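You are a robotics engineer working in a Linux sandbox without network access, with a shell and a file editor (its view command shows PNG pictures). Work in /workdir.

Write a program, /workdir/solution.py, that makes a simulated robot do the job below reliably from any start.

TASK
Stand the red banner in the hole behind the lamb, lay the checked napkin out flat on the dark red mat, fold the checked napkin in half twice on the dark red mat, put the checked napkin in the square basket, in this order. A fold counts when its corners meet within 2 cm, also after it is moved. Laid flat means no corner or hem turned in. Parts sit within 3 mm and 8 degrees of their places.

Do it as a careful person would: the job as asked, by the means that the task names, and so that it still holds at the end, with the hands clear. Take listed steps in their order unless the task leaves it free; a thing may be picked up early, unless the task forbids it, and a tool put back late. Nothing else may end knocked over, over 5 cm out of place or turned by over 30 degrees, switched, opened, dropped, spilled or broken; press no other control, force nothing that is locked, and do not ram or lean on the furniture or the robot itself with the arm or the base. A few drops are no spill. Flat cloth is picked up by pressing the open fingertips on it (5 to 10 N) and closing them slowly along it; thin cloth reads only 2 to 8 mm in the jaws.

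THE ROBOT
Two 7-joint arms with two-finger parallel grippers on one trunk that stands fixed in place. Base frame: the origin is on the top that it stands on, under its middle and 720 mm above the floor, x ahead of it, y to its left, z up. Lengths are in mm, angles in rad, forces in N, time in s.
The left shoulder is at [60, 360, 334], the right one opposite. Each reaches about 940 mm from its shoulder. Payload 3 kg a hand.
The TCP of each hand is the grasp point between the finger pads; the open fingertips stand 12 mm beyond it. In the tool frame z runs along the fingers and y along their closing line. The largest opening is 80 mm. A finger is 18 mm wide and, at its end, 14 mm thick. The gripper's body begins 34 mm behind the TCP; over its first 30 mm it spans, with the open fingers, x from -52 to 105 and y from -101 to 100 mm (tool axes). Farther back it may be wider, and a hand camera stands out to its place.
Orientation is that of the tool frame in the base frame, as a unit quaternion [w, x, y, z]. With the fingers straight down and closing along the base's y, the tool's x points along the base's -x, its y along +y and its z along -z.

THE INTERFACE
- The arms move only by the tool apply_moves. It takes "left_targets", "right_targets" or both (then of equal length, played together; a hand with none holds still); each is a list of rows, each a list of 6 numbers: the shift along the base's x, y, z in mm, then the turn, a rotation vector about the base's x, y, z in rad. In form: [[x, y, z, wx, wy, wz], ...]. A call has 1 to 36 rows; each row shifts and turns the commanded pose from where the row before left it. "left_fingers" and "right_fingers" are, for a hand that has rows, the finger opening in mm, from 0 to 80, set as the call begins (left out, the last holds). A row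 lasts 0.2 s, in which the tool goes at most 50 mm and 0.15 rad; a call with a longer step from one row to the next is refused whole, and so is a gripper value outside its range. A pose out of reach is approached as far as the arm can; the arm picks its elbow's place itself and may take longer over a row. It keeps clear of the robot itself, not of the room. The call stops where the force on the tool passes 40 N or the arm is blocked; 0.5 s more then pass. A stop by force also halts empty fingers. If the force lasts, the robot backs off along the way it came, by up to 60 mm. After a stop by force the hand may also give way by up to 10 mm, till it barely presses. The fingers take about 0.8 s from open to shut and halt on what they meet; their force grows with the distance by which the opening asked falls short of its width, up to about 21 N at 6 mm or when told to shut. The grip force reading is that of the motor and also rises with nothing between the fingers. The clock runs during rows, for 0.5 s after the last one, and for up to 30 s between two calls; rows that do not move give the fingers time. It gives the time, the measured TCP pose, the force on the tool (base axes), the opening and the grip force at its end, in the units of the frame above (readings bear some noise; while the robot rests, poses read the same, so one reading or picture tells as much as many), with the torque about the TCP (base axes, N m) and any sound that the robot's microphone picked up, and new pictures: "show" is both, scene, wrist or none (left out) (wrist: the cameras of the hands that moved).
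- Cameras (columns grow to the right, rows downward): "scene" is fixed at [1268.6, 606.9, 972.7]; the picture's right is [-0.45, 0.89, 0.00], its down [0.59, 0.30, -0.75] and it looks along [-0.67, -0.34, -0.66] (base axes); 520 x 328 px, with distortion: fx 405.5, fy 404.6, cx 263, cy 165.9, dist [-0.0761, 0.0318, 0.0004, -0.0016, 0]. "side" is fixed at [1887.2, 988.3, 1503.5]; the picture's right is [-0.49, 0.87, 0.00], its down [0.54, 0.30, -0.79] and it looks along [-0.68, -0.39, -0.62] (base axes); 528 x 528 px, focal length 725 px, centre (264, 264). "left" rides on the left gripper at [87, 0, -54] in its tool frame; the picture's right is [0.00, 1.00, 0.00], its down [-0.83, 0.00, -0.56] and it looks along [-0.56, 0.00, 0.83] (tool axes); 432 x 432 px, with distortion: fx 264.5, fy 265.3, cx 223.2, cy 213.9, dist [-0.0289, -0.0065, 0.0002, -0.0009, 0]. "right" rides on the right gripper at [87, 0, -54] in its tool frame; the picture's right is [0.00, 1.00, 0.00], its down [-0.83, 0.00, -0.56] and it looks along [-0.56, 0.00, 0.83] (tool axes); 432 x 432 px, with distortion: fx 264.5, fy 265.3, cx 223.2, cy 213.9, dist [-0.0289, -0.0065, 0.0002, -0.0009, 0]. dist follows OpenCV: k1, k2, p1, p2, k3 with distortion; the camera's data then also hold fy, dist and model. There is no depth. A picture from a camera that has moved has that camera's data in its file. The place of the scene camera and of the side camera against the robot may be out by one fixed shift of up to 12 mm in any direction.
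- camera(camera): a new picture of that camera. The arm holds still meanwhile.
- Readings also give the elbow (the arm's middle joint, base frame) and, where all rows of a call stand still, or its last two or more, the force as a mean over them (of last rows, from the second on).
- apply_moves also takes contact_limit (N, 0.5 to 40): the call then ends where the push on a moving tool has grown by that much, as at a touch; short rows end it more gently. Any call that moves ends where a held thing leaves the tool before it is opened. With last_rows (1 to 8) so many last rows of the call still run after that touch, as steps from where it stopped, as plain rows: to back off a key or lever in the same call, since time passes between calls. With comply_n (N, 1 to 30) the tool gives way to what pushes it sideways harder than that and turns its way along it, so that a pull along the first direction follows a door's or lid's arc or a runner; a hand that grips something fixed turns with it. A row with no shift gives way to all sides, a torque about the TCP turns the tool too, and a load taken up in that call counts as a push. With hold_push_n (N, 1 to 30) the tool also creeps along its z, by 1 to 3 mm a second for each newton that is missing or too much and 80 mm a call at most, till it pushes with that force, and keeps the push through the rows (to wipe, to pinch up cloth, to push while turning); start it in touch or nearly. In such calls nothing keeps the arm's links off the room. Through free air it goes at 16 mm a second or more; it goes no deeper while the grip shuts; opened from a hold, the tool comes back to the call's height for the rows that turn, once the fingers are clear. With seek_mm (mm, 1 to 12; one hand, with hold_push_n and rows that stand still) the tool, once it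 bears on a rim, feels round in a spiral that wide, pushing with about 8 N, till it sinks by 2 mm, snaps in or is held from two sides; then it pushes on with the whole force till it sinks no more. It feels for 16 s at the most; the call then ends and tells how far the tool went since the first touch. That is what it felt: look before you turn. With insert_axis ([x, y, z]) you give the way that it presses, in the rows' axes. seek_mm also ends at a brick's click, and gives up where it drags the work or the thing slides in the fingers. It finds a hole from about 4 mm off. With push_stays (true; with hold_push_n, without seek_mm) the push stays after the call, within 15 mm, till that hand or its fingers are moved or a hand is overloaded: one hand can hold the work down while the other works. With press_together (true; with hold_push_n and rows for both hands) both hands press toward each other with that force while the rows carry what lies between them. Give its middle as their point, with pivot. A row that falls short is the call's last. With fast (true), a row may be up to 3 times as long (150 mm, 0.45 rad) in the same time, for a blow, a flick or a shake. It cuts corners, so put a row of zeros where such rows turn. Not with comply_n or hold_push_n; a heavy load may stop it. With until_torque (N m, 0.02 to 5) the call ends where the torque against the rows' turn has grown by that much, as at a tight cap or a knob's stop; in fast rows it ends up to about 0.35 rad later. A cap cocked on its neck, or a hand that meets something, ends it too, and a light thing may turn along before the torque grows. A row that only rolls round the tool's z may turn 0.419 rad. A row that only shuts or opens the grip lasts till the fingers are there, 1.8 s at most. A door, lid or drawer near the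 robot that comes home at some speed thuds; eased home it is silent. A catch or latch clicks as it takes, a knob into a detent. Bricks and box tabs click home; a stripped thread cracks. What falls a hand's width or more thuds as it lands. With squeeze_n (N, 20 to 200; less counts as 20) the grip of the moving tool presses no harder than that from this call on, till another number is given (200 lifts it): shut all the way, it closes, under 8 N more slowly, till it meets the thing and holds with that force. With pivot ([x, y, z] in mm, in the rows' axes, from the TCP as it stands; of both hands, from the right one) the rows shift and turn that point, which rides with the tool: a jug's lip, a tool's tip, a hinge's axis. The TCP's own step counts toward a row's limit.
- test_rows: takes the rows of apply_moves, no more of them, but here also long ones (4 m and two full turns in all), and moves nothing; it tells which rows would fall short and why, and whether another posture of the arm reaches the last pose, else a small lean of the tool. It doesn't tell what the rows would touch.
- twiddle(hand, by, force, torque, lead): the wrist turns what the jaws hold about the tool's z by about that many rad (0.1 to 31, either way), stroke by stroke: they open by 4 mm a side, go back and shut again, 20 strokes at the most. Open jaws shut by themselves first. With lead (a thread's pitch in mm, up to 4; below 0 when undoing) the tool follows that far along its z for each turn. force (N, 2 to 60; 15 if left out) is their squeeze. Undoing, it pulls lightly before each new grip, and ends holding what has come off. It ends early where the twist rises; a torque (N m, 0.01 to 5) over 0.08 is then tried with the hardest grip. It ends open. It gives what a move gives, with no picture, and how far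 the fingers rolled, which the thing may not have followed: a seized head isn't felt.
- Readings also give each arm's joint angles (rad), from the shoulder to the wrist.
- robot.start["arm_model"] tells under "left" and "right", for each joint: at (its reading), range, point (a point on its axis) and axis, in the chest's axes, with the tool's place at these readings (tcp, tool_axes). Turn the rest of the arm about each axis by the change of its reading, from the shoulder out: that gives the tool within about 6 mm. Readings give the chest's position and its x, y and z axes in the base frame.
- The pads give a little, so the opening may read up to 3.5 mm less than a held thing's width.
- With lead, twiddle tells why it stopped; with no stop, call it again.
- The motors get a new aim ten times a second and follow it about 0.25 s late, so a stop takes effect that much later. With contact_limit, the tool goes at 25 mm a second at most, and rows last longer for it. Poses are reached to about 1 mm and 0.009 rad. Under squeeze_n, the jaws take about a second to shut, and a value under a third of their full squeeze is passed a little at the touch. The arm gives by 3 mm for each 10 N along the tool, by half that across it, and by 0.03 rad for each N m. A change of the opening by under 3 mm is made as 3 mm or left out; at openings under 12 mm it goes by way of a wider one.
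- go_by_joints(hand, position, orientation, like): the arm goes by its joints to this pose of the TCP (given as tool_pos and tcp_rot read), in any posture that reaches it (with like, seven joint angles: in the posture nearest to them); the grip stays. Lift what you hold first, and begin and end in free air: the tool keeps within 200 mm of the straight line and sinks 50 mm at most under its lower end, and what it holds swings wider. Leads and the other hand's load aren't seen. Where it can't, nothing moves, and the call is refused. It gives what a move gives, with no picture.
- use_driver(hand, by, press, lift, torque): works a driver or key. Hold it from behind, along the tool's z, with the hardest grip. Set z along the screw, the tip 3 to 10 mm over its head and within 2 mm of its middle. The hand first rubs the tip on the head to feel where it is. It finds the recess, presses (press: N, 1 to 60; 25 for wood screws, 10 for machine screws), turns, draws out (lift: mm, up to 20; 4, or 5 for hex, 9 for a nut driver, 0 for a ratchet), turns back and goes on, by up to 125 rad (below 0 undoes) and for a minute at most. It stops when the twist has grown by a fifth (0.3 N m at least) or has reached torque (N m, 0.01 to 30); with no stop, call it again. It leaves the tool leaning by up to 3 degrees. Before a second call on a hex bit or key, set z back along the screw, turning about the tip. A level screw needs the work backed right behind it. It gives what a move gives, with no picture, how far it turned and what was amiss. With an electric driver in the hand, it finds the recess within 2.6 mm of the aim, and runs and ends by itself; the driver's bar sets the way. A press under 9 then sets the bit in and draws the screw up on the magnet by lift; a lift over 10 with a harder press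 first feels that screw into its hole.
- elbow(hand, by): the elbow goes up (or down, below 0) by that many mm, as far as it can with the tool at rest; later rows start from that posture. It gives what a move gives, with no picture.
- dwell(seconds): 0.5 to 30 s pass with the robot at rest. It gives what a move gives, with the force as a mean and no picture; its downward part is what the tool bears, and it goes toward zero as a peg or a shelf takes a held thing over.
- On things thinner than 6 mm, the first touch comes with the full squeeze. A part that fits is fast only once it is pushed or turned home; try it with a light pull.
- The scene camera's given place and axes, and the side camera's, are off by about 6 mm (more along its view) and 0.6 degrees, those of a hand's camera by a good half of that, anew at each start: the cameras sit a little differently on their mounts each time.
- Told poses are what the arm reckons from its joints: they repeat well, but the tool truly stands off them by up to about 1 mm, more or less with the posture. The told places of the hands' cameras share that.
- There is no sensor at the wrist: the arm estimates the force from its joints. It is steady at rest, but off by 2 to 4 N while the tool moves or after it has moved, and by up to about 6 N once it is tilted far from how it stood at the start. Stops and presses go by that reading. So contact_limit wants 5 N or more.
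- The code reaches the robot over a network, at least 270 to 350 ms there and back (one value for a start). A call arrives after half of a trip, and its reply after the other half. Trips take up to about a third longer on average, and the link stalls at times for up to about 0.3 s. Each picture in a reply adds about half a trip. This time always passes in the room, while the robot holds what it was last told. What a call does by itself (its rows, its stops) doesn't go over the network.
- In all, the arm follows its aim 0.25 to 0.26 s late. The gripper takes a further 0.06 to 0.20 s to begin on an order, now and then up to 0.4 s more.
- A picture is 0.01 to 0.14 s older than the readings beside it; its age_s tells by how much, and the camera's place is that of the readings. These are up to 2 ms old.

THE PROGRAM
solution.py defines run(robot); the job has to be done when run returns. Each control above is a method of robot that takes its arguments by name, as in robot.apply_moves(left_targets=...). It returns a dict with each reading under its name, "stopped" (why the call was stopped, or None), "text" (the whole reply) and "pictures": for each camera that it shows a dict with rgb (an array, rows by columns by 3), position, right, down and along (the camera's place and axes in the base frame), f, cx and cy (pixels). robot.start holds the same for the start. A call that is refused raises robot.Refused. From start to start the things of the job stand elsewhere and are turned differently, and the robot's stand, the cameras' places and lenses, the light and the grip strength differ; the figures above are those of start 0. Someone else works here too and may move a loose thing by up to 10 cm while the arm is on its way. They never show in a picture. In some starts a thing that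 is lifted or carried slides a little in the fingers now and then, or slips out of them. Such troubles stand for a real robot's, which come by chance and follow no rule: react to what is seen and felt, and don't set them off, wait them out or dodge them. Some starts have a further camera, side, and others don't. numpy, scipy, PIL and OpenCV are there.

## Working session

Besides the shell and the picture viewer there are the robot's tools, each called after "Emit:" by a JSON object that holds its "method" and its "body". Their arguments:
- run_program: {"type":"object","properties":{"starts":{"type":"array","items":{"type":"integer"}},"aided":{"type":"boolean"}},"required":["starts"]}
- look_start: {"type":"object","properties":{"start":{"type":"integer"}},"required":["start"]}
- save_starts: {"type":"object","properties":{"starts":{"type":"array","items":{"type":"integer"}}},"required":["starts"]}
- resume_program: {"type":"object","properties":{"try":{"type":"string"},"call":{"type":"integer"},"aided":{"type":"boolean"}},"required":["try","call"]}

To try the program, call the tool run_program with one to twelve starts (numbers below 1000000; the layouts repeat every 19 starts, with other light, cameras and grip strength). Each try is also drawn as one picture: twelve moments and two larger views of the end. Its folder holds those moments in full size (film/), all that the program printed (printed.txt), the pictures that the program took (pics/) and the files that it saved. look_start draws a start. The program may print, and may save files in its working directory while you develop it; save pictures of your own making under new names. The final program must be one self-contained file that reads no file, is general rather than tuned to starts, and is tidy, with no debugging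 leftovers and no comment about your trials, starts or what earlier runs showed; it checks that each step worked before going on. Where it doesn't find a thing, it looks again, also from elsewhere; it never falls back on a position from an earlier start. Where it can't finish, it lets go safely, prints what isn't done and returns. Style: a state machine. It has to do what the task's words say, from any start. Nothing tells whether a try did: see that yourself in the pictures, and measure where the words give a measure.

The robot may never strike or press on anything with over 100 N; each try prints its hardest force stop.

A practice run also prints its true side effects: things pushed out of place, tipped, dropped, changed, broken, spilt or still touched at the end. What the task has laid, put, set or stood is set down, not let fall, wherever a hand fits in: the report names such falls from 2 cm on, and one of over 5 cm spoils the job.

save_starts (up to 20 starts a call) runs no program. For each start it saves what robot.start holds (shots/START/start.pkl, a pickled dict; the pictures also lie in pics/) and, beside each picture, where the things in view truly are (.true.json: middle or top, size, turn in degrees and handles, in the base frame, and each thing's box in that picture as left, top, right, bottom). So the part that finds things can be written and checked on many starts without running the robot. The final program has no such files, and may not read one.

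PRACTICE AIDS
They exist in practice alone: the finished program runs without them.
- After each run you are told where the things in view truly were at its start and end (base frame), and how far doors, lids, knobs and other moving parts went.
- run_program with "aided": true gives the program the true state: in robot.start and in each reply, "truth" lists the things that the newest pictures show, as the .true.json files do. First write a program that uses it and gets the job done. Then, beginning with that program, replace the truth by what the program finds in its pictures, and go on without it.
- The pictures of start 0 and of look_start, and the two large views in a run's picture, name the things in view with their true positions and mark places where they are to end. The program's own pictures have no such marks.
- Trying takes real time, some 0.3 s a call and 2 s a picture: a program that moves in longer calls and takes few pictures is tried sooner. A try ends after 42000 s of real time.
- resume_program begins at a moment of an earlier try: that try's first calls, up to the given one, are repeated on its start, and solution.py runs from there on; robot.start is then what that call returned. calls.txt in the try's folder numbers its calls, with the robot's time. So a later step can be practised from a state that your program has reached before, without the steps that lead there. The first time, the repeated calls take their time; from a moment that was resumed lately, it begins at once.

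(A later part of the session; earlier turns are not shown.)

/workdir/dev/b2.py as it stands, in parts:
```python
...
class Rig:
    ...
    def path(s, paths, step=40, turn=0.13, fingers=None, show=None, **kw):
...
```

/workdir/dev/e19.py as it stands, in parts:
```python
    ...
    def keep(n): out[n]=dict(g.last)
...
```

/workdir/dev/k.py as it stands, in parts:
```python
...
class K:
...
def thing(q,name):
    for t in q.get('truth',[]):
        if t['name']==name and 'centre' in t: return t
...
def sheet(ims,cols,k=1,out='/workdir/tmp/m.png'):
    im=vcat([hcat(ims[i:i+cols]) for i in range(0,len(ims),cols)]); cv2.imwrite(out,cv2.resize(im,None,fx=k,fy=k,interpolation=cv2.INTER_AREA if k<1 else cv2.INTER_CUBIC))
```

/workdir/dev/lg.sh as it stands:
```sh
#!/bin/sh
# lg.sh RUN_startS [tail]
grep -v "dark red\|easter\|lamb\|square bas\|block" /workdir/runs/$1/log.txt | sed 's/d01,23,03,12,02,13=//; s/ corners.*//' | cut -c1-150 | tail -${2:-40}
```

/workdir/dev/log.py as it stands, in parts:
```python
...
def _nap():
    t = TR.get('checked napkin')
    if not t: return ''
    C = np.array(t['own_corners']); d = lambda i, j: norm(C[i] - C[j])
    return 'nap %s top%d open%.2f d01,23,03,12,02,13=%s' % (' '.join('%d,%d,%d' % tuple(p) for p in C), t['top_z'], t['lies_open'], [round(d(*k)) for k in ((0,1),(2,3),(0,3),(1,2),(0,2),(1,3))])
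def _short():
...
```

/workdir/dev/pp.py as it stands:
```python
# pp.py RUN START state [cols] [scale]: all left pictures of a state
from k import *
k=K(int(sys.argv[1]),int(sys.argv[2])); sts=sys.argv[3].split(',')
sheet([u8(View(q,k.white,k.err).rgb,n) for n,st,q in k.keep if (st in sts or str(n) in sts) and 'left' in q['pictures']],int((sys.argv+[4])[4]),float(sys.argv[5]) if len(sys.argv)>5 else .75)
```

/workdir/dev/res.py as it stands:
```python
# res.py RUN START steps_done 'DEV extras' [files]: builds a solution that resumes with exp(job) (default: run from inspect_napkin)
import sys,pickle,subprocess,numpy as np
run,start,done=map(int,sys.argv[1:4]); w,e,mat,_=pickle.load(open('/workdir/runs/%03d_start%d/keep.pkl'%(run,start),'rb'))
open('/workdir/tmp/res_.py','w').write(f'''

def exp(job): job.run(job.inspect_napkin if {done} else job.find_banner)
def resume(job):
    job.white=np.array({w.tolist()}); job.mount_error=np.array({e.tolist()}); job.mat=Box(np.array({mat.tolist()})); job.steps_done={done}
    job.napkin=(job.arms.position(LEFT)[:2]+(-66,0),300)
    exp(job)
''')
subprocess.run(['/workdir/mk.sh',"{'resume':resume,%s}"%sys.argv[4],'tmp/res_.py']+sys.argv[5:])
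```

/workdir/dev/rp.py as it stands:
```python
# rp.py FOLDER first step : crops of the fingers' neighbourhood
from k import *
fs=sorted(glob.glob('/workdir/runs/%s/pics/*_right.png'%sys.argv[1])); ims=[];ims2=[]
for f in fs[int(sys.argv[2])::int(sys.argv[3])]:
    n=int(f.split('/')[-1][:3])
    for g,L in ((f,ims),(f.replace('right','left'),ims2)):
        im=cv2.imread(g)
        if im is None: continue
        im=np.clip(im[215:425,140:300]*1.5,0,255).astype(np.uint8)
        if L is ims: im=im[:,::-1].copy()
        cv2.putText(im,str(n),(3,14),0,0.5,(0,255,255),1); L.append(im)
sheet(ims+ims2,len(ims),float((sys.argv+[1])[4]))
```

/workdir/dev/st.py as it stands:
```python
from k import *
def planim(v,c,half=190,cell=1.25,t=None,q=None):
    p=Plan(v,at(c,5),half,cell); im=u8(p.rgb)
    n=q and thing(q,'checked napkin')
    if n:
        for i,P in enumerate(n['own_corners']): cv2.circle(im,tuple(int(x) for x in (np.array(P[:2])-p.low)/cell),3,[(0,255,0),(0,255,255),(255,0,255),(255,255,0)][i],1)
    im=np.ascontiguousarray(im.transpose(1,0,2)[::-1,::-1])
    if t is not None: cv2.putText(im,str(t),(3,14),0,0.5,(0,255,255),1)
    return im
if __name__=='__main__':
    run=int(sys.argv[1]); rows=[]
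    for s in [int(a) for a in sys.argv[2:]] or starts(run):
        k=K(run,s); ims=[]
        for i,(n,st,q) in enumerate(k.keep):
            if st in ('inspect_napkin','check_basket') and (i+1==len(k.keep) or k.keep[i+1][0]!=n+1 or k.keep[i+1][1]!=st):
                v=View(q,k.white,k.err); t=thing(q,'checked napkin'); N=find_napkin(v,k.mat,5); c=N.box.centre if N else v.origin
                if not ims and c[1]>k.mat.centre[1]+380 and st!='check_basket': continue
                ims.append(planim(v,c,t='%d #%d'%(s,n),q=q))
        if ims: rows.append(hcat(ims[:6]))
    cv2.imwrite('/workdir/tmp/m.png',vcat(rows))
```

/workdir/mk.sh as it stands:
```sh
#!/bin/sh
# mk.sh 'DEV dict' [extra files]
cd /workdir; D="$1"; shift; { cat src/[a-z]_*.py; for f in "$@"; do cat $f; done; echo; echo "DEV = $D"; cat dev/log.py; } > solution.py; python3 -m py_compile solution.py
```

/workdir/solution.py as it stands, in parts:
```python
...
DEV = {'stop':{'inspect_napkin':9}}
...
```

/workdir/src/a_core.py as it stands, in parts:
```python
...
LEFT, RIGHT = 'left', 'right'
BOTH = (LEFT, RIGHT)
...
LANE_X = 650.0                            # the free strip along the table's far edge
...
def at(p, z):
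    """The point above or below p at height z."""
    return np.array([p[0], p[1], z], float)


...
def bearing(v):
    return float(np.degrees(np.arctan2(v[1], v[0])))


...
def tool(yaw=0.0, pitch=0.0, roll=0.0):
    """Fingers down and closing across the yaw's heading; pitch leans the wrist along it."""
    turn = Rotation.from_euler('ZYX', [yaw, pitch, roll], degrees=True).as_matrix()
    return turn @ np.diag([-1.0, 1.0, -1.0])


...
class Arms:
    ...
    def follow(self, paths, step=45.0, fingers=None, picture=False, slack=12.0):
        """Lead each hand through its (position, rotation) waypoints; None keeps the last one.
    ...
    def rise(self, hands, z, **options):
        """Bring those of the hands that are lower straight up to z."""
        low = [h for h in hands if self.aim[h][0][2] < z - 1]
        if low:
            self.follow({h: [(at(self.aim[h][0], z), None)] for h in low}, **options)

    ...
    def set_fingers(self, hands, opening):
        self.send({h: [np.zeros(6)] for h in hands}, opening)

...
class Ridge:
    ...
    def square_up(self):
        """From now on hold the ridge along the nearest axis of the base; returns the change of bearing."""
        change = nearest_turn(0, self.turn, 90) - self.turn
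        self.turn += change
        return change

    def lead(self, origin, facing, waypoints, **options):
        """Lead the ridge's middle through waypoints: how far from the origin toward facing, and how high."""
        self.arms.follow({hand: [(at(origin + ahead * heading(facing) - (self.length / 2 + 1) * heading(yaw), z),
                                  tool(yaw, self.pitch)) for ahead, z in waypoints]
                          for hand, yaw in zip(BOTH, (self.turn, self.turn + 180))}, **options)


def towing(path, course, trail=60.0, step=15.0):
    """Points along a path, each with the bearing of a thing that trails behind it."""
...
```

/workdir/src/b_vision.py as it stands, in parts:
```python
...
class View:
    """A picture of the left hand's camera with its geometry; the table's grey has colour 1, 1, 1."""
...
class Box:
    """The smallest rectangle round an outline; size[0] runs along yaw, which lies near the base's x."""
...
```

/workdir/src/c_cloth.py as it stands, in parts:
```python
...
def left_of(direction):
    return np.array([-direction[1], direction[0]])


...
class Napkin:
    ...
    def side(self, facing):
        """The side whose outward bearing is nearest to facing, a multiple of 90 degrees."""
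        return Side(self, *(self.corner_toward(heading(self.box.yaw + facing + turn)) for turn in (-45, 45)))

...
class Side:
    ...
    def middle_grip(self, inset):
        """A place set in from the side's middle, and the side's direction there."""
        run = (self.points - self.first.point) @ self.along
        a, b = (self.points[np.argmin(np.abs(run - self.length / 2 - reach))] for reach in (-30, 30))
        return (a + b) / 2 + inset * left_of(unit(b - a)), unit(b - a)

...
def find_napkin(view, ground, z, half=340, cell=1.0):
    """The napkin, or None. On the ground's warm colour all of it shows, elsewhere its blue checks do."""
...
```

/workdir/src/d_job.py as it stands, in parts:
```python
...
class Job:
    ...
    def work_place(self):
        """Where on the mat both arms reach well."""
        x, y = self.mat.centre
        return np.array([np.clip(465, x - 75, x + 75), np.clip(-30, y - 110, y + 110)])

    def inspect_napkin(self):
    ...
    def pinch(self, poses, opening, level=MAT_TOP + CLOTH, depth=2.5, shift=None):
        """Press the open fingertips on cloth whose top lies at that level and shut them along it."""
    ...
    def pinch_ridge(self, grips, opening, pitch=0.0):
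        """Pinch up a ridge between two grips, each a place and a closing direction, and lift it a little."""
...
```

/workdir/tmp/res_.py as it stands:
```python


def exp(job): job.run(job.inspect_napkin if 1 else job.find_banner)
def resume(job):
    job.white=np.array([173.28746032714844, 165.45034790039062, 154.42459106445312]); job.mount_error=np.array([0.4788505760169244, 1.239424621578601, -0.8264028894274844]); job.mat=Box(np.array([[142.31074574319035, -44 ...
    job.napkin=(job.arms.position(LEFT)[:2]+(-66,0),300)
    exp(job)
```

View /workdir/tmp/m.png

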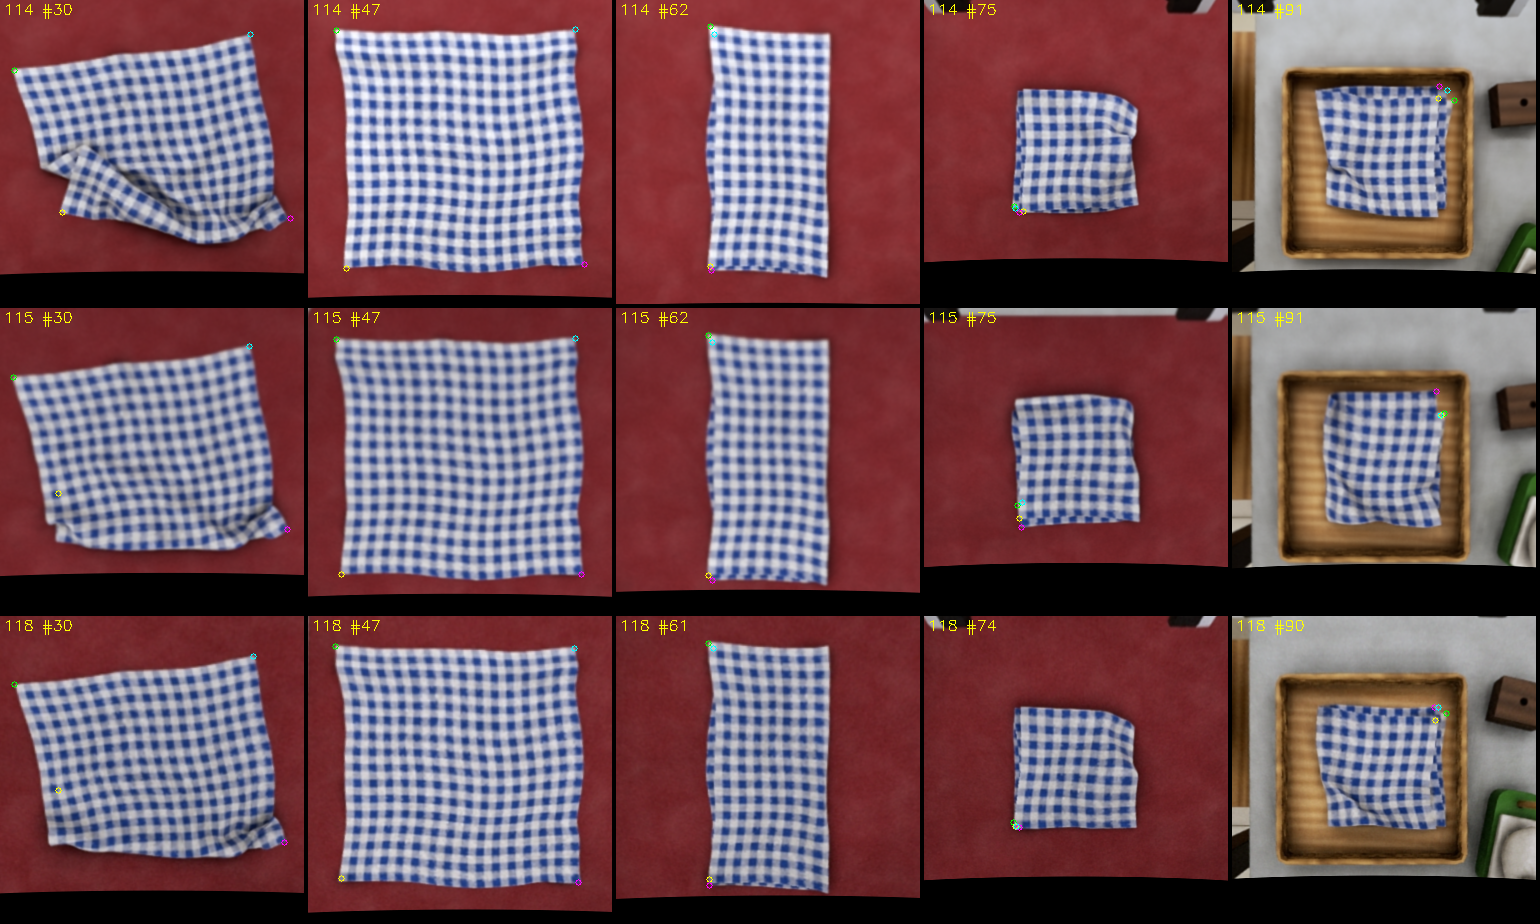

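```bash
cd /workdir && python3 - <<'EOF'
s=open('dev/log.py').read()
s=s.replace("""    return 'nap %s top%d""","""    if max(d(*k) for k in combinations(range(4),2))<90: return 'nap Q%d c1=%s top%d rel2,3,0 %s' % (max(d(*k) for k in combinations(range(4),2)), '%d,%d,%d' % tuple(C[1]), t['top_z'], ' '.join('(%d,%d,%d)' % tuple(C[i]-C[1]) for i in (2,3,0)))
    return 'nap %s top%d""")
open('dev/log.py','w').write(s)
EOF
cat > dev/x5.py <<'EOF'

def exp(job):
    self=job; arms=job.arms; job.inspect_napkin(); STATE[0]='x'
    self.basket=Box(np.array([[251,303],[471,303],[471,523],[251,523.]]))
    place, along = self.napkin.side(0).middle_grip(12)
    inward = left_of(along); DEV['pics']=['x']
    self.pinch({LEFT: (place, tool(bearing(along) - 180))}, 48, level=7, depth=0.5, shift=at(24 * inward, 0))
    arms.rise([LEFT], 26, step=4)
    start = arms.aim[LEFT][0][:2]
    def beside(ahead, aside=0): return self.basket.centre + (ahead, aside - 10) @ self.basket.axes
    lane = [start, start + (40, 5), (LANE_X - 20, start[1] + 50), (LANE_X, start[1] + 120),
            (LANE_X, beside(290, -90)[1]), (LANE_X - 10, beside(290, -25)[1]), beside(250), beside(200)]
    W=[(at(p, 26), tool(course - 90)) for p, course in towing(lane, bearing(-inward))]
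    for part in (W[:3],W[3:-10],W[-10:]): arms.follow({LEFT: part}, step=16)
    for ahead,z,roll in ((144, 88, 0), (90, 88, 0), (50, 75, 0), (15, 58, 5), (-15, 45, 10), (-45, 34, 14)):
        arms.follow({LEFT: [(at(beside(ahead), z), tool(self.basket.yaw + 90, 0, roll))]}, step=10)
    arms.set_fingers([LEFT], 24)
EOF
python3 dev/res.py 38 117 4 "" dev/x5.py
```

```text
(no output)
```

Emit:
{"method": "resume_program", "body": {"try": "038_start117", "call": 75, "aided": true}}

```text
start 117: the program ran to its end; ended at 288 s after 20 calls; force stops 0; side effects: checked napkin is still touched; picture: runs/039_start117/film.png
truly, at the start (base frame, mm): plaster lamb middle [225.0, 224.0, 40.0], turned 161.0 degrees; easter banner middle [430.0, 217.0, 73.0], turned -98.0 degrees; checked napkin middle [599.0, 322.0, 11.0], its own corners [[504.0, 440.0, 1.0], [507.0, 224.0, 1.0], [690.0, 192.0, 1.0], [683.0, 427.0, 1.0]], 48% lying open; dark red mat top [419.0, -157.0, 4.0], turned -89.0 degrees; square basket top [361.0, 413.0, 5.0], turned -90.0 degrees; banner block middle [433.0, 244.0, 12.0], turned -98.0 degrees; square basket middle [361.0, 413.0, 15.0], turned -90.0 degrees; dark red mat middle [419.0, -157.0, 2.0], turned -89.0 degrees; white egg middle [546.0, 742.0, 71.0], turned 0.0 degrees; dye bowl middle [290.0, 750.0, 80.0], turned 0.0 degrees; white egg middle [494.0, 794.0, 71.0], turned 0.0 degrees
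truly, at the end (base frame, mm): plaster lamb middle [225.0, 225.0, 40.0], turned 161.0 degrees; easter banner middle [291.0, 196.0, 71.0], turned -34.0 degrees; checked napkin middle [365.0, 397.0, 9.0], its own corners [[429.0, 317.0, 6.0], [433.0, 332.0, 10.0], [445.0, 337.0, 11.0], [442.0, 328.0, 6.0]], 27% lying open; dark red mat top [419.0, -157.0, 4.0], turned -89.0 degrees; square basket top [361.0, 413.0, 5.0], turned -90.0 degrees; square basket middle [361.0, 413.0, 15.0], turned -90.0 degrees; banner block middle [433.0, 244.0, 12.0], turned -98.0 degrees; small t-shirt middle [369.0, -584.0, 52.0], its own corners (two of the hem, then the upper outer ends) [[479.0, -559.0, 55.0], [476.0, -634.0, 49.0], [397.0, -651.0, 51.0], [400.0, -521.0, 52.0]], the middle of its top edge [480.0, -582.0, 51.0], 29% lying open; folded t-shirt middle [376.0, -582.0, 31.0], turned -89.0 degrees; folded t-shirt middle [387.0, -589.0, 10.0], turned -91.0 degrees; dye bowl middle [290.0, 750.0, 80.0], turned 0.0 degrees; white egg middle [546.0, 742.0, 71.0], turned 0.0 degrees; white egg middle [494.0, 794.0, 71.0], turned 0.0 degrees; dark red mat middle [419.0, -157.0, 2.0], turned -89.0 degrees
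[0.27/17] t=287 real 169
```

```bash
cd /workdir && cat > dev/l2.sh <<'EOF'
#!/bin/sh
/workdir/dev/lg.sh $1 2000 | grep -B1 "nap \|stopped\|seen" | grep -v "^--" | sed 's/F\[[^]]*\] //g; s/\.[0-9]\([],]\)/\1/g; s/ t[0-9]* / /; s/^ *//' | tr '\n' ' ' | sed 's/#/\n#/g' | tail -${2:-60}; echo
EOF
chmod +x dev/l2.sh; dev/l2.sh 039_start117; python3 dev/pp.py 39 117 5,6,7,8,9,10,11,12,13,14,15,16,17,18,19 5 .7
```

```text
#1 l [547, -49, 210] w80.0  nap Q17 c1=417,25,8 top28 rel2,3,0 (-6,-4,0) (1,-1,-3) (10,2,-3) seen share 0.253 box [162. 153.] sides [(144, 6, 96), (157, 9, 106), (150, 5, 96), (143, 8, 88)] 
#4 l [551, -54, 18] w48.0  nap Q17 c1=417,24,8 top29 rel2,3,0 (-6,-4,0) (1,0,-3) (10,3,-3) 
#5 l [545, -53, 18] w36.0  nap Q17 c1=416,24,8 top29 rel2,3,0 (-5,-4,0) (2,0,-3) (11,3,-3) 
#6 l [539, -54, 19] w24.0  nap Q17 c1=415,24,7 top29 rel2,3,0 (-5,-3,0) (2,0,-2) (11,4,-2) 
#7 l [532, -53, 18] w10.5  nap Q17 c1=413,24,7 top31 rel2,3,0 (-4,-3,-1) (3,0,-2) (12,5,-2) 
#8 l [527, -53, 19] w2.8  nap Q18 c1=410,24,6 top31 rel2,3,0 (-7,-3,0) (0,0,-1) (9,6,-1) 
#10 l [527, -53, 25] w2.8  nap Q18 c1=409,24,7 top38 rel2,3,0 (-6,-4,-1) (0,0,-2) (10,6,-2) 
#11 l [570, -45, 25] w2.8  nap Q19 c1=442,13,11 top38 rel2,3,0 (-9,-5,0) (-6,1,-6) (3,9,-5) 
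#12 l [650, 312, 26] w2.8  nap Q19 c1=581,190,6 top38 rel2,3,0 (5,-10,1) (-1,-7,-5) (-9,3,-4) 
#13 l [567, 402, 26] w2.8  nap Q20 c1=616,271,6 top38 rel2,3,0 (11,-3,1) (5,-5,-5) (-9,-6,-4) 
#14 l [504, 402, 87] w2.8  nap Q20 c1=577,318,4 top99 rel2,3,0 (12,2,0) (8,-2,-3) (-5,-9,-2) 
#15 l [451, 402, 87] w2.8  nap Q20 c1=538,327,3 top99 rel2,3,0 (12,4,1) (8,-1,-2) (-4,-9,-2) 
#16 l [411, 403, 74] w2.8  nap Q25 c1=519,332,6 top87 rel2,3,0 (13,6,-3) (10,-1,-5) (-5,-12,-5) 
#17 l [376, 402, 58] w2.8  nap Q32 c1=462,323,31 top70 rel2,3,0 (6,5,10) (8,-4,3) (2,-14,-16) 
#18 l [345, 403, 44] w2.8  nap Q25 c1=456,328,11 top56 rel2,3,0 (9,5,7) (9,-3,-1) (-3,-14,-5) 
#19 l [316, 403, 34] w2.8  nap Q25 c1=432,332,10 top45 rel2,3,0 (12,5,1) (10,-4,-4) (-3,-15,-4) 
#20 l [316, 402, 33] w23.8  nap Q26 c1=433,332,10 top37 rel2,3,0 (12,5,1) (9,-4,-4) (-4,-15,-4) 
```

View /workdir/tmp/m.png

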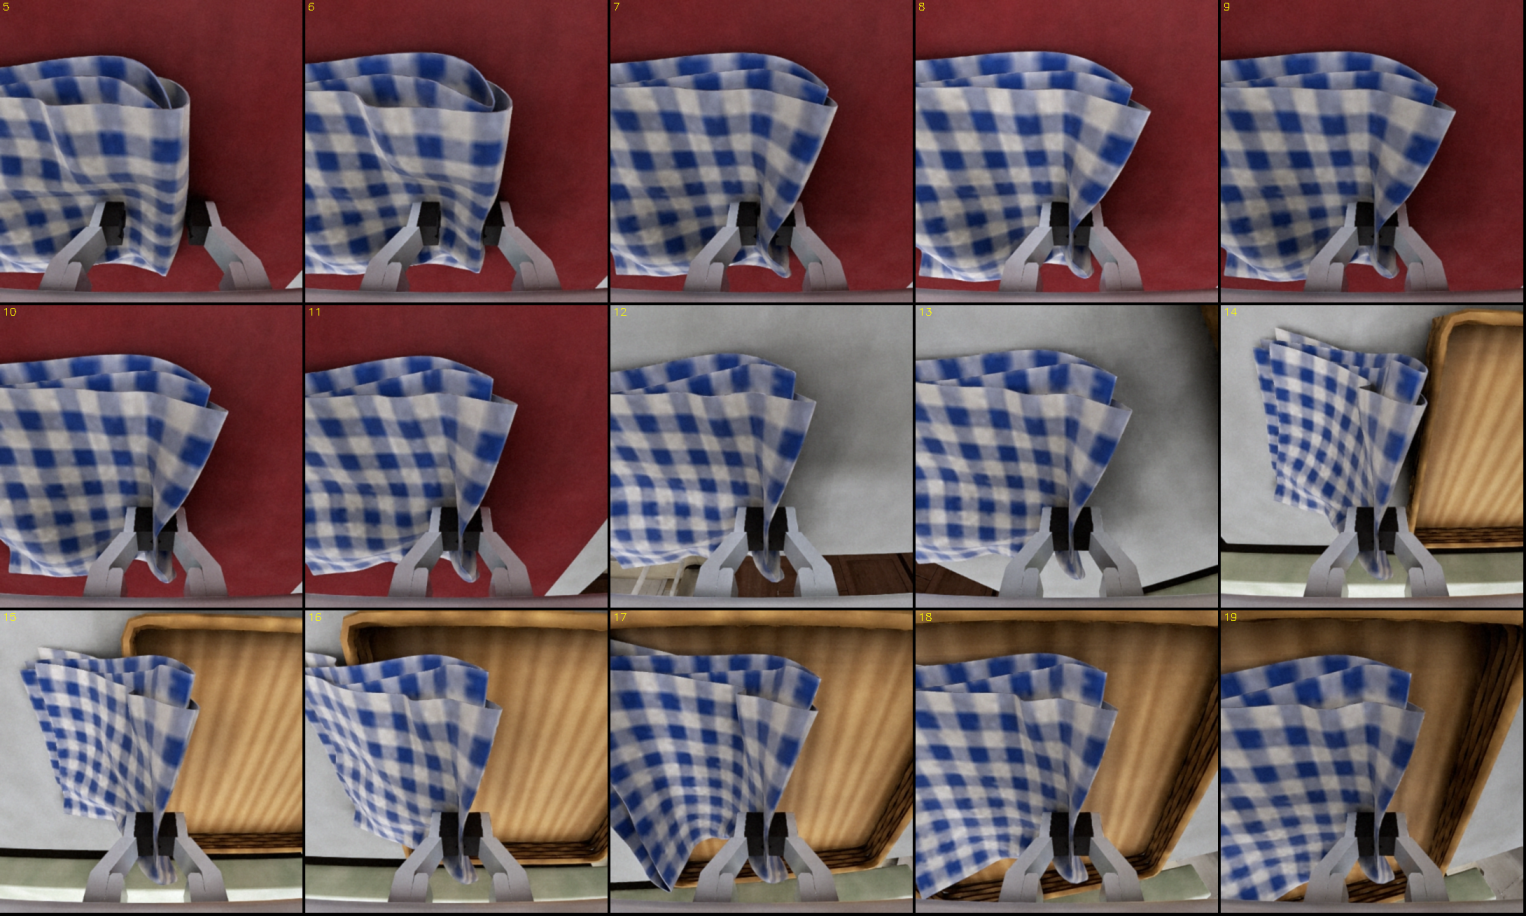

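```bash
cd /workdir && python3 - <<'EOF'
s=open('dev/log.py').read()
s=s.replace("""    return 'nap %s top%d""","""    if max(d(0,3),d(1,2))<90: return 'nap H c0=%s c1=%s top%d 3-0 %s 2-1 %s' % ('%d,%d,%d' % tuple(C[0]), '%d,%d,%d' % tuple(C[1]), t['top_z'], '(%d,%d,%d)' % tuple(C[3]-C[0]), '(%d,%d,%d)' % tuple(C[2]-C[1]))
    return 'nap %s top%d""")
open('dev/log.py','w').write(s)
EOF
cat > dev/x6.py <<'EOF'

def exp(job):
    self=job; arms=job.arms; job.inspect_napkin(); STATE[0]='x'
    ridge = self.pinch_ridge([self.napkin.side(facing).middle_grip(12) for facing in (0, 180)], 43)
    DEV['pics']=['x']
    start=self.work_place()+(0,100); facing=-90
    ridge.square_up()
    self.arms.rise(BOTH, 170, step=18)
    ridge.lead(start, facing, [(0, 170)] * 2, step=20)
    ridge.lead(start, facing, [(0, 170)] * 5, step=20)
    ridge.lead(start, facing, [(0, 170)] * 20, step=20)
    ridge.length+=3
    ridge.lead(start, facing, [(0, 170)] * 10, step=20)
    ridge.lead(start, facing, [(0, 215),(0,170)] * 4, step=49)
    ridge.lead(start, facing, [(20, 170),(-20,170)] * 3+[(0,170)]*8, step=45)
    ridge.lead(start, facing, [(5, 150), (22, 132)], step=12)
    ridge.lead(start, facing, [(140, 33)], step=12)
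    ridge.lead(start, facing, [(170, 26)], step=12)
    ridge.lead(start, facing, [(180, 20.5)], step=3)
    self.arms.set_fingers(BOTH, 40)
    ridge.lead(start, facing, [(205, 20.5)], step=6)
    ridge.lead(start, facing, [(220, 20.5)], step=6)
    ridge.lead(start, facing, [(220, 50)], step=10)
EOF
python3 dev/res.py 38 114 2 "" dev/x6.py
```

```text
(no output)
```

Emit:
{"method": "resume_program", "body": {"try": "038_start114", "call": 47, "aided": true}}

```text
start 114: the program ran to its end; ended at 214 s after 23 calls; force stops 0; side effects: none; picture: runs/040_start114/film.png
truly, at the start (base frame, mm): plaster lamb middle [226.0, 230.0, 40.0], turned 152.0 degrees; easter banner middle [435.0, 214.0, 73.0], turned -84.0 degrees; checked napkin middle [599.0, 322.0, 11.0], its own corners [[504.0, 440.0, 1.0], [507.0, 224.0, 1.0], [690.0, 192.0, 1.0], [683.0, 427.0, 1.0]], 48% lying open; dark red mat top [447.0, -151.0, 4.0], turned -90.0 degrees; square basket top [361.0, 413.0, 5.0], turned -90.0 degrees; banner block middle [432.0, 241.0, 12.0], turned -84.0 degrees; square basket middle [361.0, 413.0, 15.0], turned -90.0 degrees; white egg middle [546.0, 742.0, 71.0], turned 0.0 degrees; dark red mat middle [447.0, -151.0, 2.0], turned -90.0 degrees; dye bowl middle [290.0, 750.0, 80.0], turned 0.0 degrees; white egg middle [494.0, 794.0, 71.0], turned 0.0 degrees; boiled egg tray middle [520.0, 820.0, 50.0], turned 90.0 degrees
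truly, at the end (base frame, mm): plaster lamb middle [226.0, 231.0, 40.0], turned 152.0 degrees; easter banner middle [287.0, 194.0, 71.0], turned -37.0 degrees; checked napkin middle [468.0, -60.0, 6.0], its own corners [[624.0, 14.0, 5.0], [324.0, 13.0, 6.0], [322.0, 11.0, 5.0], [613.0, 10.0, 5.0]], 52% lying open; dark red mat top [447.0, -151.0, 4.0], turned -90.0 degrees; square basket top [361.0, 413.0, 5.0], turned -90.0 degrees; dark red mat middle [447.0, -151.0, 2.0], turned -90.0 degrees; banner block middle [433.0, 241.0, 12.0], turned -85.0 degrees; folded t-shirt middle [376.0, -582.0, 31.0], turned -89.0 degrees; small t-shirt middle [369.0, -584.0, 52.0], its own corners (two of the hem, then the upper outer ends) [[479.0, -559.0, 55.0], [476.0, -634.0, 49.0], [397.0, -651.0, 51.0], [400.0, -521.0, 52.0]], the middle of its top edge [480.0, -582.0, 51.0], 29% lying open; folded t-shirt middle [387.0, -589.0, 10.0], turned -91.0 degrees
[1.00] t=213 real 187
```

```bash
cd /workdir && dev/l2.sh 040_start114 | sed 's/| r[^n]*//'; python3 dev/pp.py 40 114 9,11,15,16,17,18,19,20,21,22 5 .6
```

```text
#1 l [530, -40, 211] w79.6  nap 625,111,5 328,98,5 333,-199,8 626,-188,5 top12 open1.00 [297, 293, 299, 297, 426, 413] 
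#2 l [545, -43, 365] w79.6  seen share 0.958 box [303. 310.] sides [(299, 7, 93), (298, 10, 82), (299, 8, 83), (293, 6, 86)] 
#9 l [336, -50, 169] w2.1 nap H c0=632,-44,21 c1=335,-31,22 top170 3-0 (-10,-1,3) 2-1 (-6,-8,-1) 
#10 l [327, 59, 170] w2.1 nap H c0=624,59,21 c1=326,64,22 top171 3-0 (-12,-11,3) 2-1 (-6,-14,0) 
#11 l [327, 58, 170] w2.1 nap H c0=624,63,21 c1=327,73,23 top171 3-0 (-11,-11,3) 2-1 (-6,-13,-2) 
#12 l [327, 58, 170] w2.1 nap H c0=624,62,21 c1=327,74,23 top171 3-0 (-11,-10,3) 2-1 (-6,-13,-2) 
#13 l [325, 58, 169] w2.1 nap H c0=622,59,21 c1=327,73,23 top171 3-0 (-10,-7,2) 2-1 (-3,-18,-1) 
#14 l [325, 58, 170] w2.1 nap H c0=622,57,22 c1=327,75,23 top171 3-0 (-10,-6,2) 2-1 (-3,-24,0) 
#15 l [325, 59, 170] w2.1 nap H c0=622,53,22 c1=326,72,23 top171 3-0 (-11,-6,2) 2-1 (-3,-16,0) 
#16 l [325, 37, 132] w2.1 nap H c0=623,56,5 c1=327,60,5 top133 3-0 (-15,-5,0) 2-1 (-4,-12,0) 
#17 l [325, -81, 33] w2.1 nap H c0=620,50,5 c1=325,52,5 top34 3-0 (-22,-9,0) 2-1 (-4,-10,0) 
#18 l [325, -111, 25] w2.1 nap H c0=624,24,6 c1=323,24,6 top27 3-0 (-11,-6,-1) 2-1 (-2,-5,-1) 
#19 l [325, -121, 20] w2.1 nap H c0=623,14,5 c1=324,14,6 top22 3-0 (-10,-4,0) 2-1 (-2,-3,-1) 
#20 l [325, -121, 21] w40.0 nap H c0=624,14,5 c1=324,13,6 top17 3-0 (-11,-4,0) 2-1 (-2,-2,-1) 
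```

View /workdir/tmp/m.png

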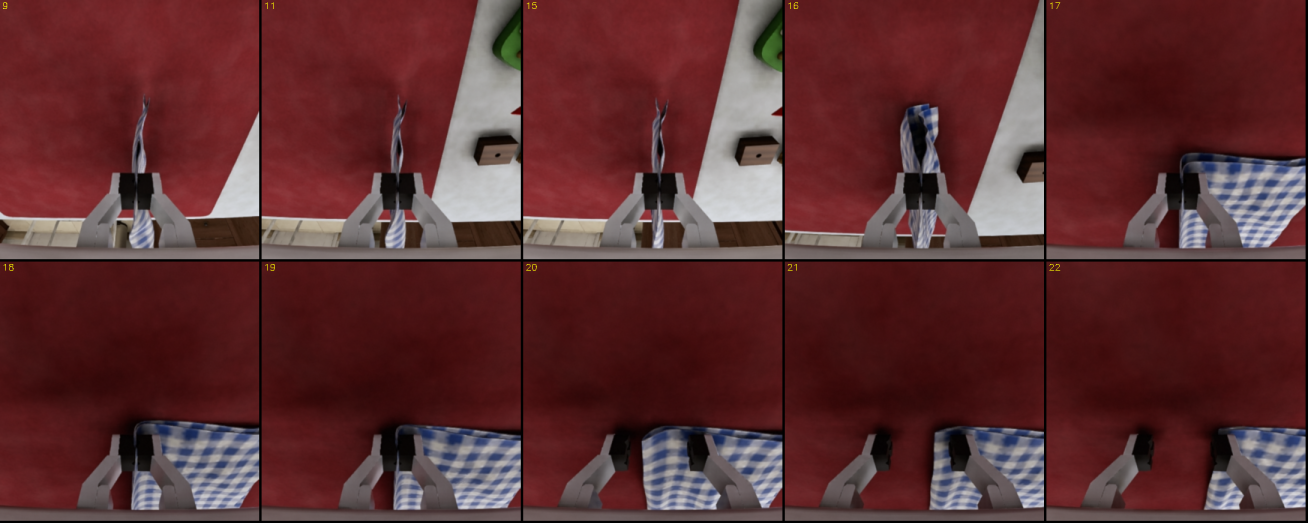

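```bash
cd /workdir && for f in runs/03[158]_*/log.txt; do echo -n "$(dirname $f | cut -c6-) "; grep "open\(0.9[5-9]\|1.00\)" $f | sed 's/.*open//; s/d01.*=//' | tail -2 | tr '\n' ' '; echo; done; python3 - <<'EOF'
import sys; sys.path.insert(0,'dev')
from k import *
from st import planim
ims=[]
for run,s,c in ((38,114,47),(38,120,47),(31,113,42),(31,110,56)):
    k=K(run,s); v=[View(q,k.white,k.err) for n,st,q in k.keep if n<=c][-1]; N=find_napkin(v,k.mat,5); ims.append(planim(v,N.box.centre,170,.9,(run,s)))
sheet(ims,4)
print(thing(k.keep[-1][2],'checked napkin'))
EOF
```

```text
031_start101 
031_start102 
031_start109 
031_start110 0.96 [295, 279, 281, 301, 417, 400] 0.96 [294, 279, 282, 301, 418, 400] 
031_start112 0.97 [288, 285, 291, 301, 418, 406] 
031_start113 0.99 [300, 288, 293, 301, 425, 411] 
035_start109 0.96 [297, 271, 293, 301, 419, 402] 0.96 [294, 271, 295, 301, 419, 401] 
038_start114 1.00 [297, 293, 299, 297, 426, 413] 
038_start115 1.00 [293, 295, 298, 300, 424, 414] 
038_start116 0.99 [293, 293, 298, 298, 423, 413] 
038_start117 1.00 [293, 291, 298, 300, 423, 413] 
038_start118 1.00 [290, 292, 299, 296, 423, 410] 
038_start120 1.00 [294, 291, 299, 302, 424, 415] 
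{'name': 'checked napkin', 'centre': [467.0, -118.0, 7.0], 'corners': [[583.0, 12.0, 5.0], [328.0, 26.0, 10.0], [326.0, -268.0, 5.0], [618.0, -244.0, 6.0]], 'top_z': 31.0, 'own_corners': [[594.0, -15.0, 5.0], [328.0, 26.0, 10.0], [326.0, -268.0, 5.0], [618.0, -244.0, 6.0]], 'lies_open': 0.93}
```

View /workdir/tmp/m.png

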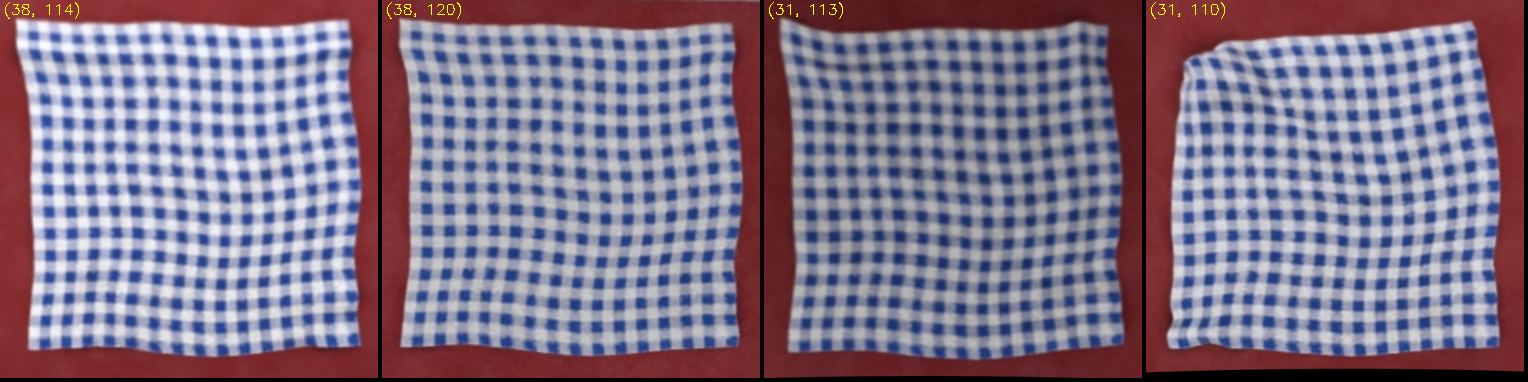

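```bash
cd /workdir && tail -2 runs/040_start114/calls.txt; cat > dev/x7.py <<'EOF'

def exp(job):
    self=job; arms=job.arms; arms.rise(BOTH,200); job.napkin=(np.array([470,-60]),370); job.inspect_napkin(); STATE[0]='x'
    grips = [self.napkin.side(90).middle_grip(10), self.napkin.side(270).middle_grip(13)]
    DEV['pics']=['x']
    ridge = self.pinch_ridge(grips, 46, pitch=-16)
    start=self.work_place()-(90,0); facing=0
    ridge.square_up()
    self.arms.rise(BOTH, 100, step=18)
    self.arms.rise(BOTH, 170, step=18)
    ridge.lead(start, facing, [(0, 170)] * 5, step=20)
    ridge.lead(start, facing, [(5, 150), (22, 132)], step=12)
    ridge.lead(start, facing, [(140, 33)], step=12)
    ridge.lead(start, facing, [(165, 26),(175, 23)], step=[12,3])
    self.arms.set_fingers(BOTH, 40)
    ridge.lead(start, facing, [(220, 23)], step=6)
    ridge.lead(start, facing, [(220, 200)], step=25)
    job.napkin=(np.array([480,-40]),220); job.inspect_napkin()
EOF
python3 dev/res.py 38 114 3 "" dev/x7.py
```

```text
69 211.1 s apply_moves
70 213.0 s apply_moves
```

Emit:
{"method": "resume_program", "body": {"try": "040_start114", "call": 70, "aided": true}}

```text
start 114: the program ran to its end; ended at 287 s after 22 calls; force stops 0; side effects: none; picture: runs/041_start114/film.png
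truly, at the start (base frame, mm): plaster lamb middle [226.0, 230.0, 40.0], turned 152.0 degrees; easter banner middle [435.0, 214.0, 73.0], turned -84.0 degrees; checked napkin middle [599.0, 322.0, 11.0], its own corners [[504.0, 440.0, 1.0], [507.0, 224.0, 1.0], [690.0, 192.0, 1.0], [683.0, 427.0, 1.0]], 48% lying open; dark red mat top [447.0, -151.0, 4.0], turned -90.0 degrees; square basket top [361.0, 413.0, 5.0], turned -90.0 degrees; banner block middle [432.0, 241.0, 12.0], turned -84.0 degrees; square basket middle [361.0, 413.0, 15.0], turned -90.0 degrees; white egg middle [546.0, 742.0, 71.0], turned 0.0 degrees; dark red mat middle [447.0, -151.0, 2.0], turned -90.0 degrees; dye bowl middle [290.0, 750.0, 80.0], turned 0.0 degrees; white egg middle [494.0, 794.0, 71.0], turned 0.0 degrees; boiled egg tray middle [520.0, 820.0, 50.0], turned 90.0 degrees
truly, at the end (base frame, mm): plaster lamb middle [226.0, 231.0, 40.0], turned 152.0 degrees; easter banner middle [287.0, 194.0, 71.0], turned -37.0 degrees; checked napkin middle [489.0, -44.0, 12.0], its own corners [[419.0, 28.0, 5.0], [420.0, 26.0, 8.0], [414.0, 20.0, 6.0], [418.0, 24.0, 6.0]], 26% lying open; dark red mat top [447.0, -151.0, 4.0], turned -90.0 degrees; square basket top [361.0, 413.0, 5.0], turned -90.0 degrees; dark red mat middle [447.0, -151.0, 2.0], turned -90.0 degrees; small t-shirt middle [369.0, -584.0, 52.0], its own corners (two of the hem, then the upper outer ends) [[479.0, -559.0, 55.0], [476.0, -634.0, 49.0], [397.0, -651.0, 51.0], [400.0, -521.0, 52.0]], the middle of its top edge [480.0, -582.0, 51.0], 29% lying open; folded t-shirt middle [376.0, -582.0, 31.0], turned -89.0 degrees; folded t-shirt middle [387.0, -589.0, 10.0], turned -91.0 degrees; banner block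 middle [433.0, 241.0, 12.0], turned -85.0 degrees
[0.52/3,12] [0.26/9] t=287 real 194
```

```bash
cd /workdir && dev/l2.sh 041_start114; python3 dev/rp.py 041_start114 3 1 .85
```

```text
#3 l [535, -59, 255] w80.1  nap H c0=624,14,5 c1=324,13,6 top14 3-0 (-11,-4,0) 2-1 (-2,-2,-1) 
#5 l [534, -58, 353] w80.1  seen share 0.490 box [311. 153.] sides [(151, 4, 87), (302, 6, 79), (152, 3, 86), (304, 3, 81)] 
#10 l [473, 5, 19] w6.0 | r [464, -119, 19] w3.1  nap H c0=612,10,5 c1=342,16,6 top24 3-0 (-11,-2,0) 2-1 (-3,0,-1) 
#11 l [472, 6, 34] w3.4 | r [463, -120, 34] w2.1  nap H c0=608,10,6 c1=342,17,6 top36 3-0 (-7,-3,-1) 2-1 (-3,0,-1) 
#12 l [472, 6, 100] w3.4 | r [463, -119, 100] w2.1  nap H c0=563,16,6 c1=388,18,6 top102 3-0 (-1,-3,-1) 2-1 (-3,0,-1) 
#13 l [472, 6, 169] w3.4 | r [463, -120, 169] w2.1  nap Q43 c1=447,5,25 top172 rel2,3,0 (13,2,-7) (36,10,-5) (43,8,-4) 
#14 l [375, 24, 169] w3.4 | r [375, -104, 169] w2.1  nap Q27 c1=361,22,24 top171 rel2,3,0 (10,2,-6) (16,10,-4) (25,10,-3) 
#15 l [396, 24, 131] w3.4 | r [397, -104, 131] w2.1  nap Q41 c1=360,21,7 top134 rel2,3,0 (6,3,0) (21,12,-1) (39,13,-2) 
#16 l [514, 24, 33] w3.4 | r [515, -104, 33] w2.1  nap Q17 c1=380,18,5 top35 rel2,3,0 (3,1,0) (7,5,0) (15,8,0) 
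#17 l [549, 24, 24] w3.9 | r [550, -104, 23] w2.1  nap Q11 c1=413,16,8 top31 rel2,3,0 (0,0,-2) (5,5,-2) (5,10,-3) 
#18 l [549, 24, 23] w39.8 | r [550, -104, 23] w40.0  nap Q11 c1=412,20,8 top38 rel2,3,0 (0,0,-2) (6,4,-2) (7,8,-3) 
#19 l [595, 24, 23] w39.8 | r [595, -104, 22] w40.3  nap Q9 c1=420,26,8 top33 rel2,3,0 (-6,-6,-2) (-2,-2,-2) (-1,2,-3) 
#22 l [545, -39, 212] w79.8  seen share 0.252 box [157. 157.] sides [(148, 13, 116), (154, 2, 96), (154, 5, 89), (132, 5, 87)] 
```

View /workdir/tmp/m.png

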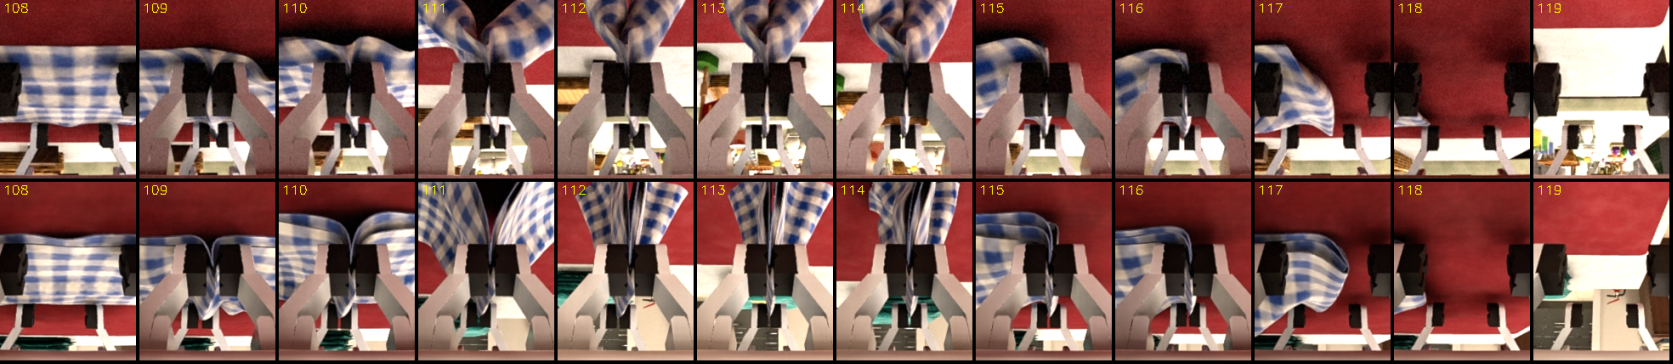

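```bash
cd /workdir && cat > dev/sc.py <<'EOF'
# sc.py FOLDER n,n,n [cams]: whole pictures
from k import *
ims=[]
for cam in (sys.argv+['scene,right'])[3].split(','):
  for n in sys.argv[2].split(','):
    im=cv2.imread('/workdir/runs/%s/pics/%03d_%s.png'%(sys.argv[1],int(n),cam))
    if im is None: im=np.zeros((300,300,3),np.uint8)
    elif cam=='scene': x=int((sys.argv+[0,110])[4]) if len(sys.argv)>4 else 110; im=im[70:220,x:x+150]
    im=cv2.resize(np.clip(im*1.25,0,255).astype(np.uint8),(300,300),interpolation=cv2.INTER_CUBIC); cv2.putText(im,n,(3,14),0,0.5,(0,255,255),1); ims.append(im)
sheet(ims,len(sys.argv[2].split(',')))
EOF
python3 dev/sc.py 041_start114 111,113,114,116,119
```

```text
(no output)
```

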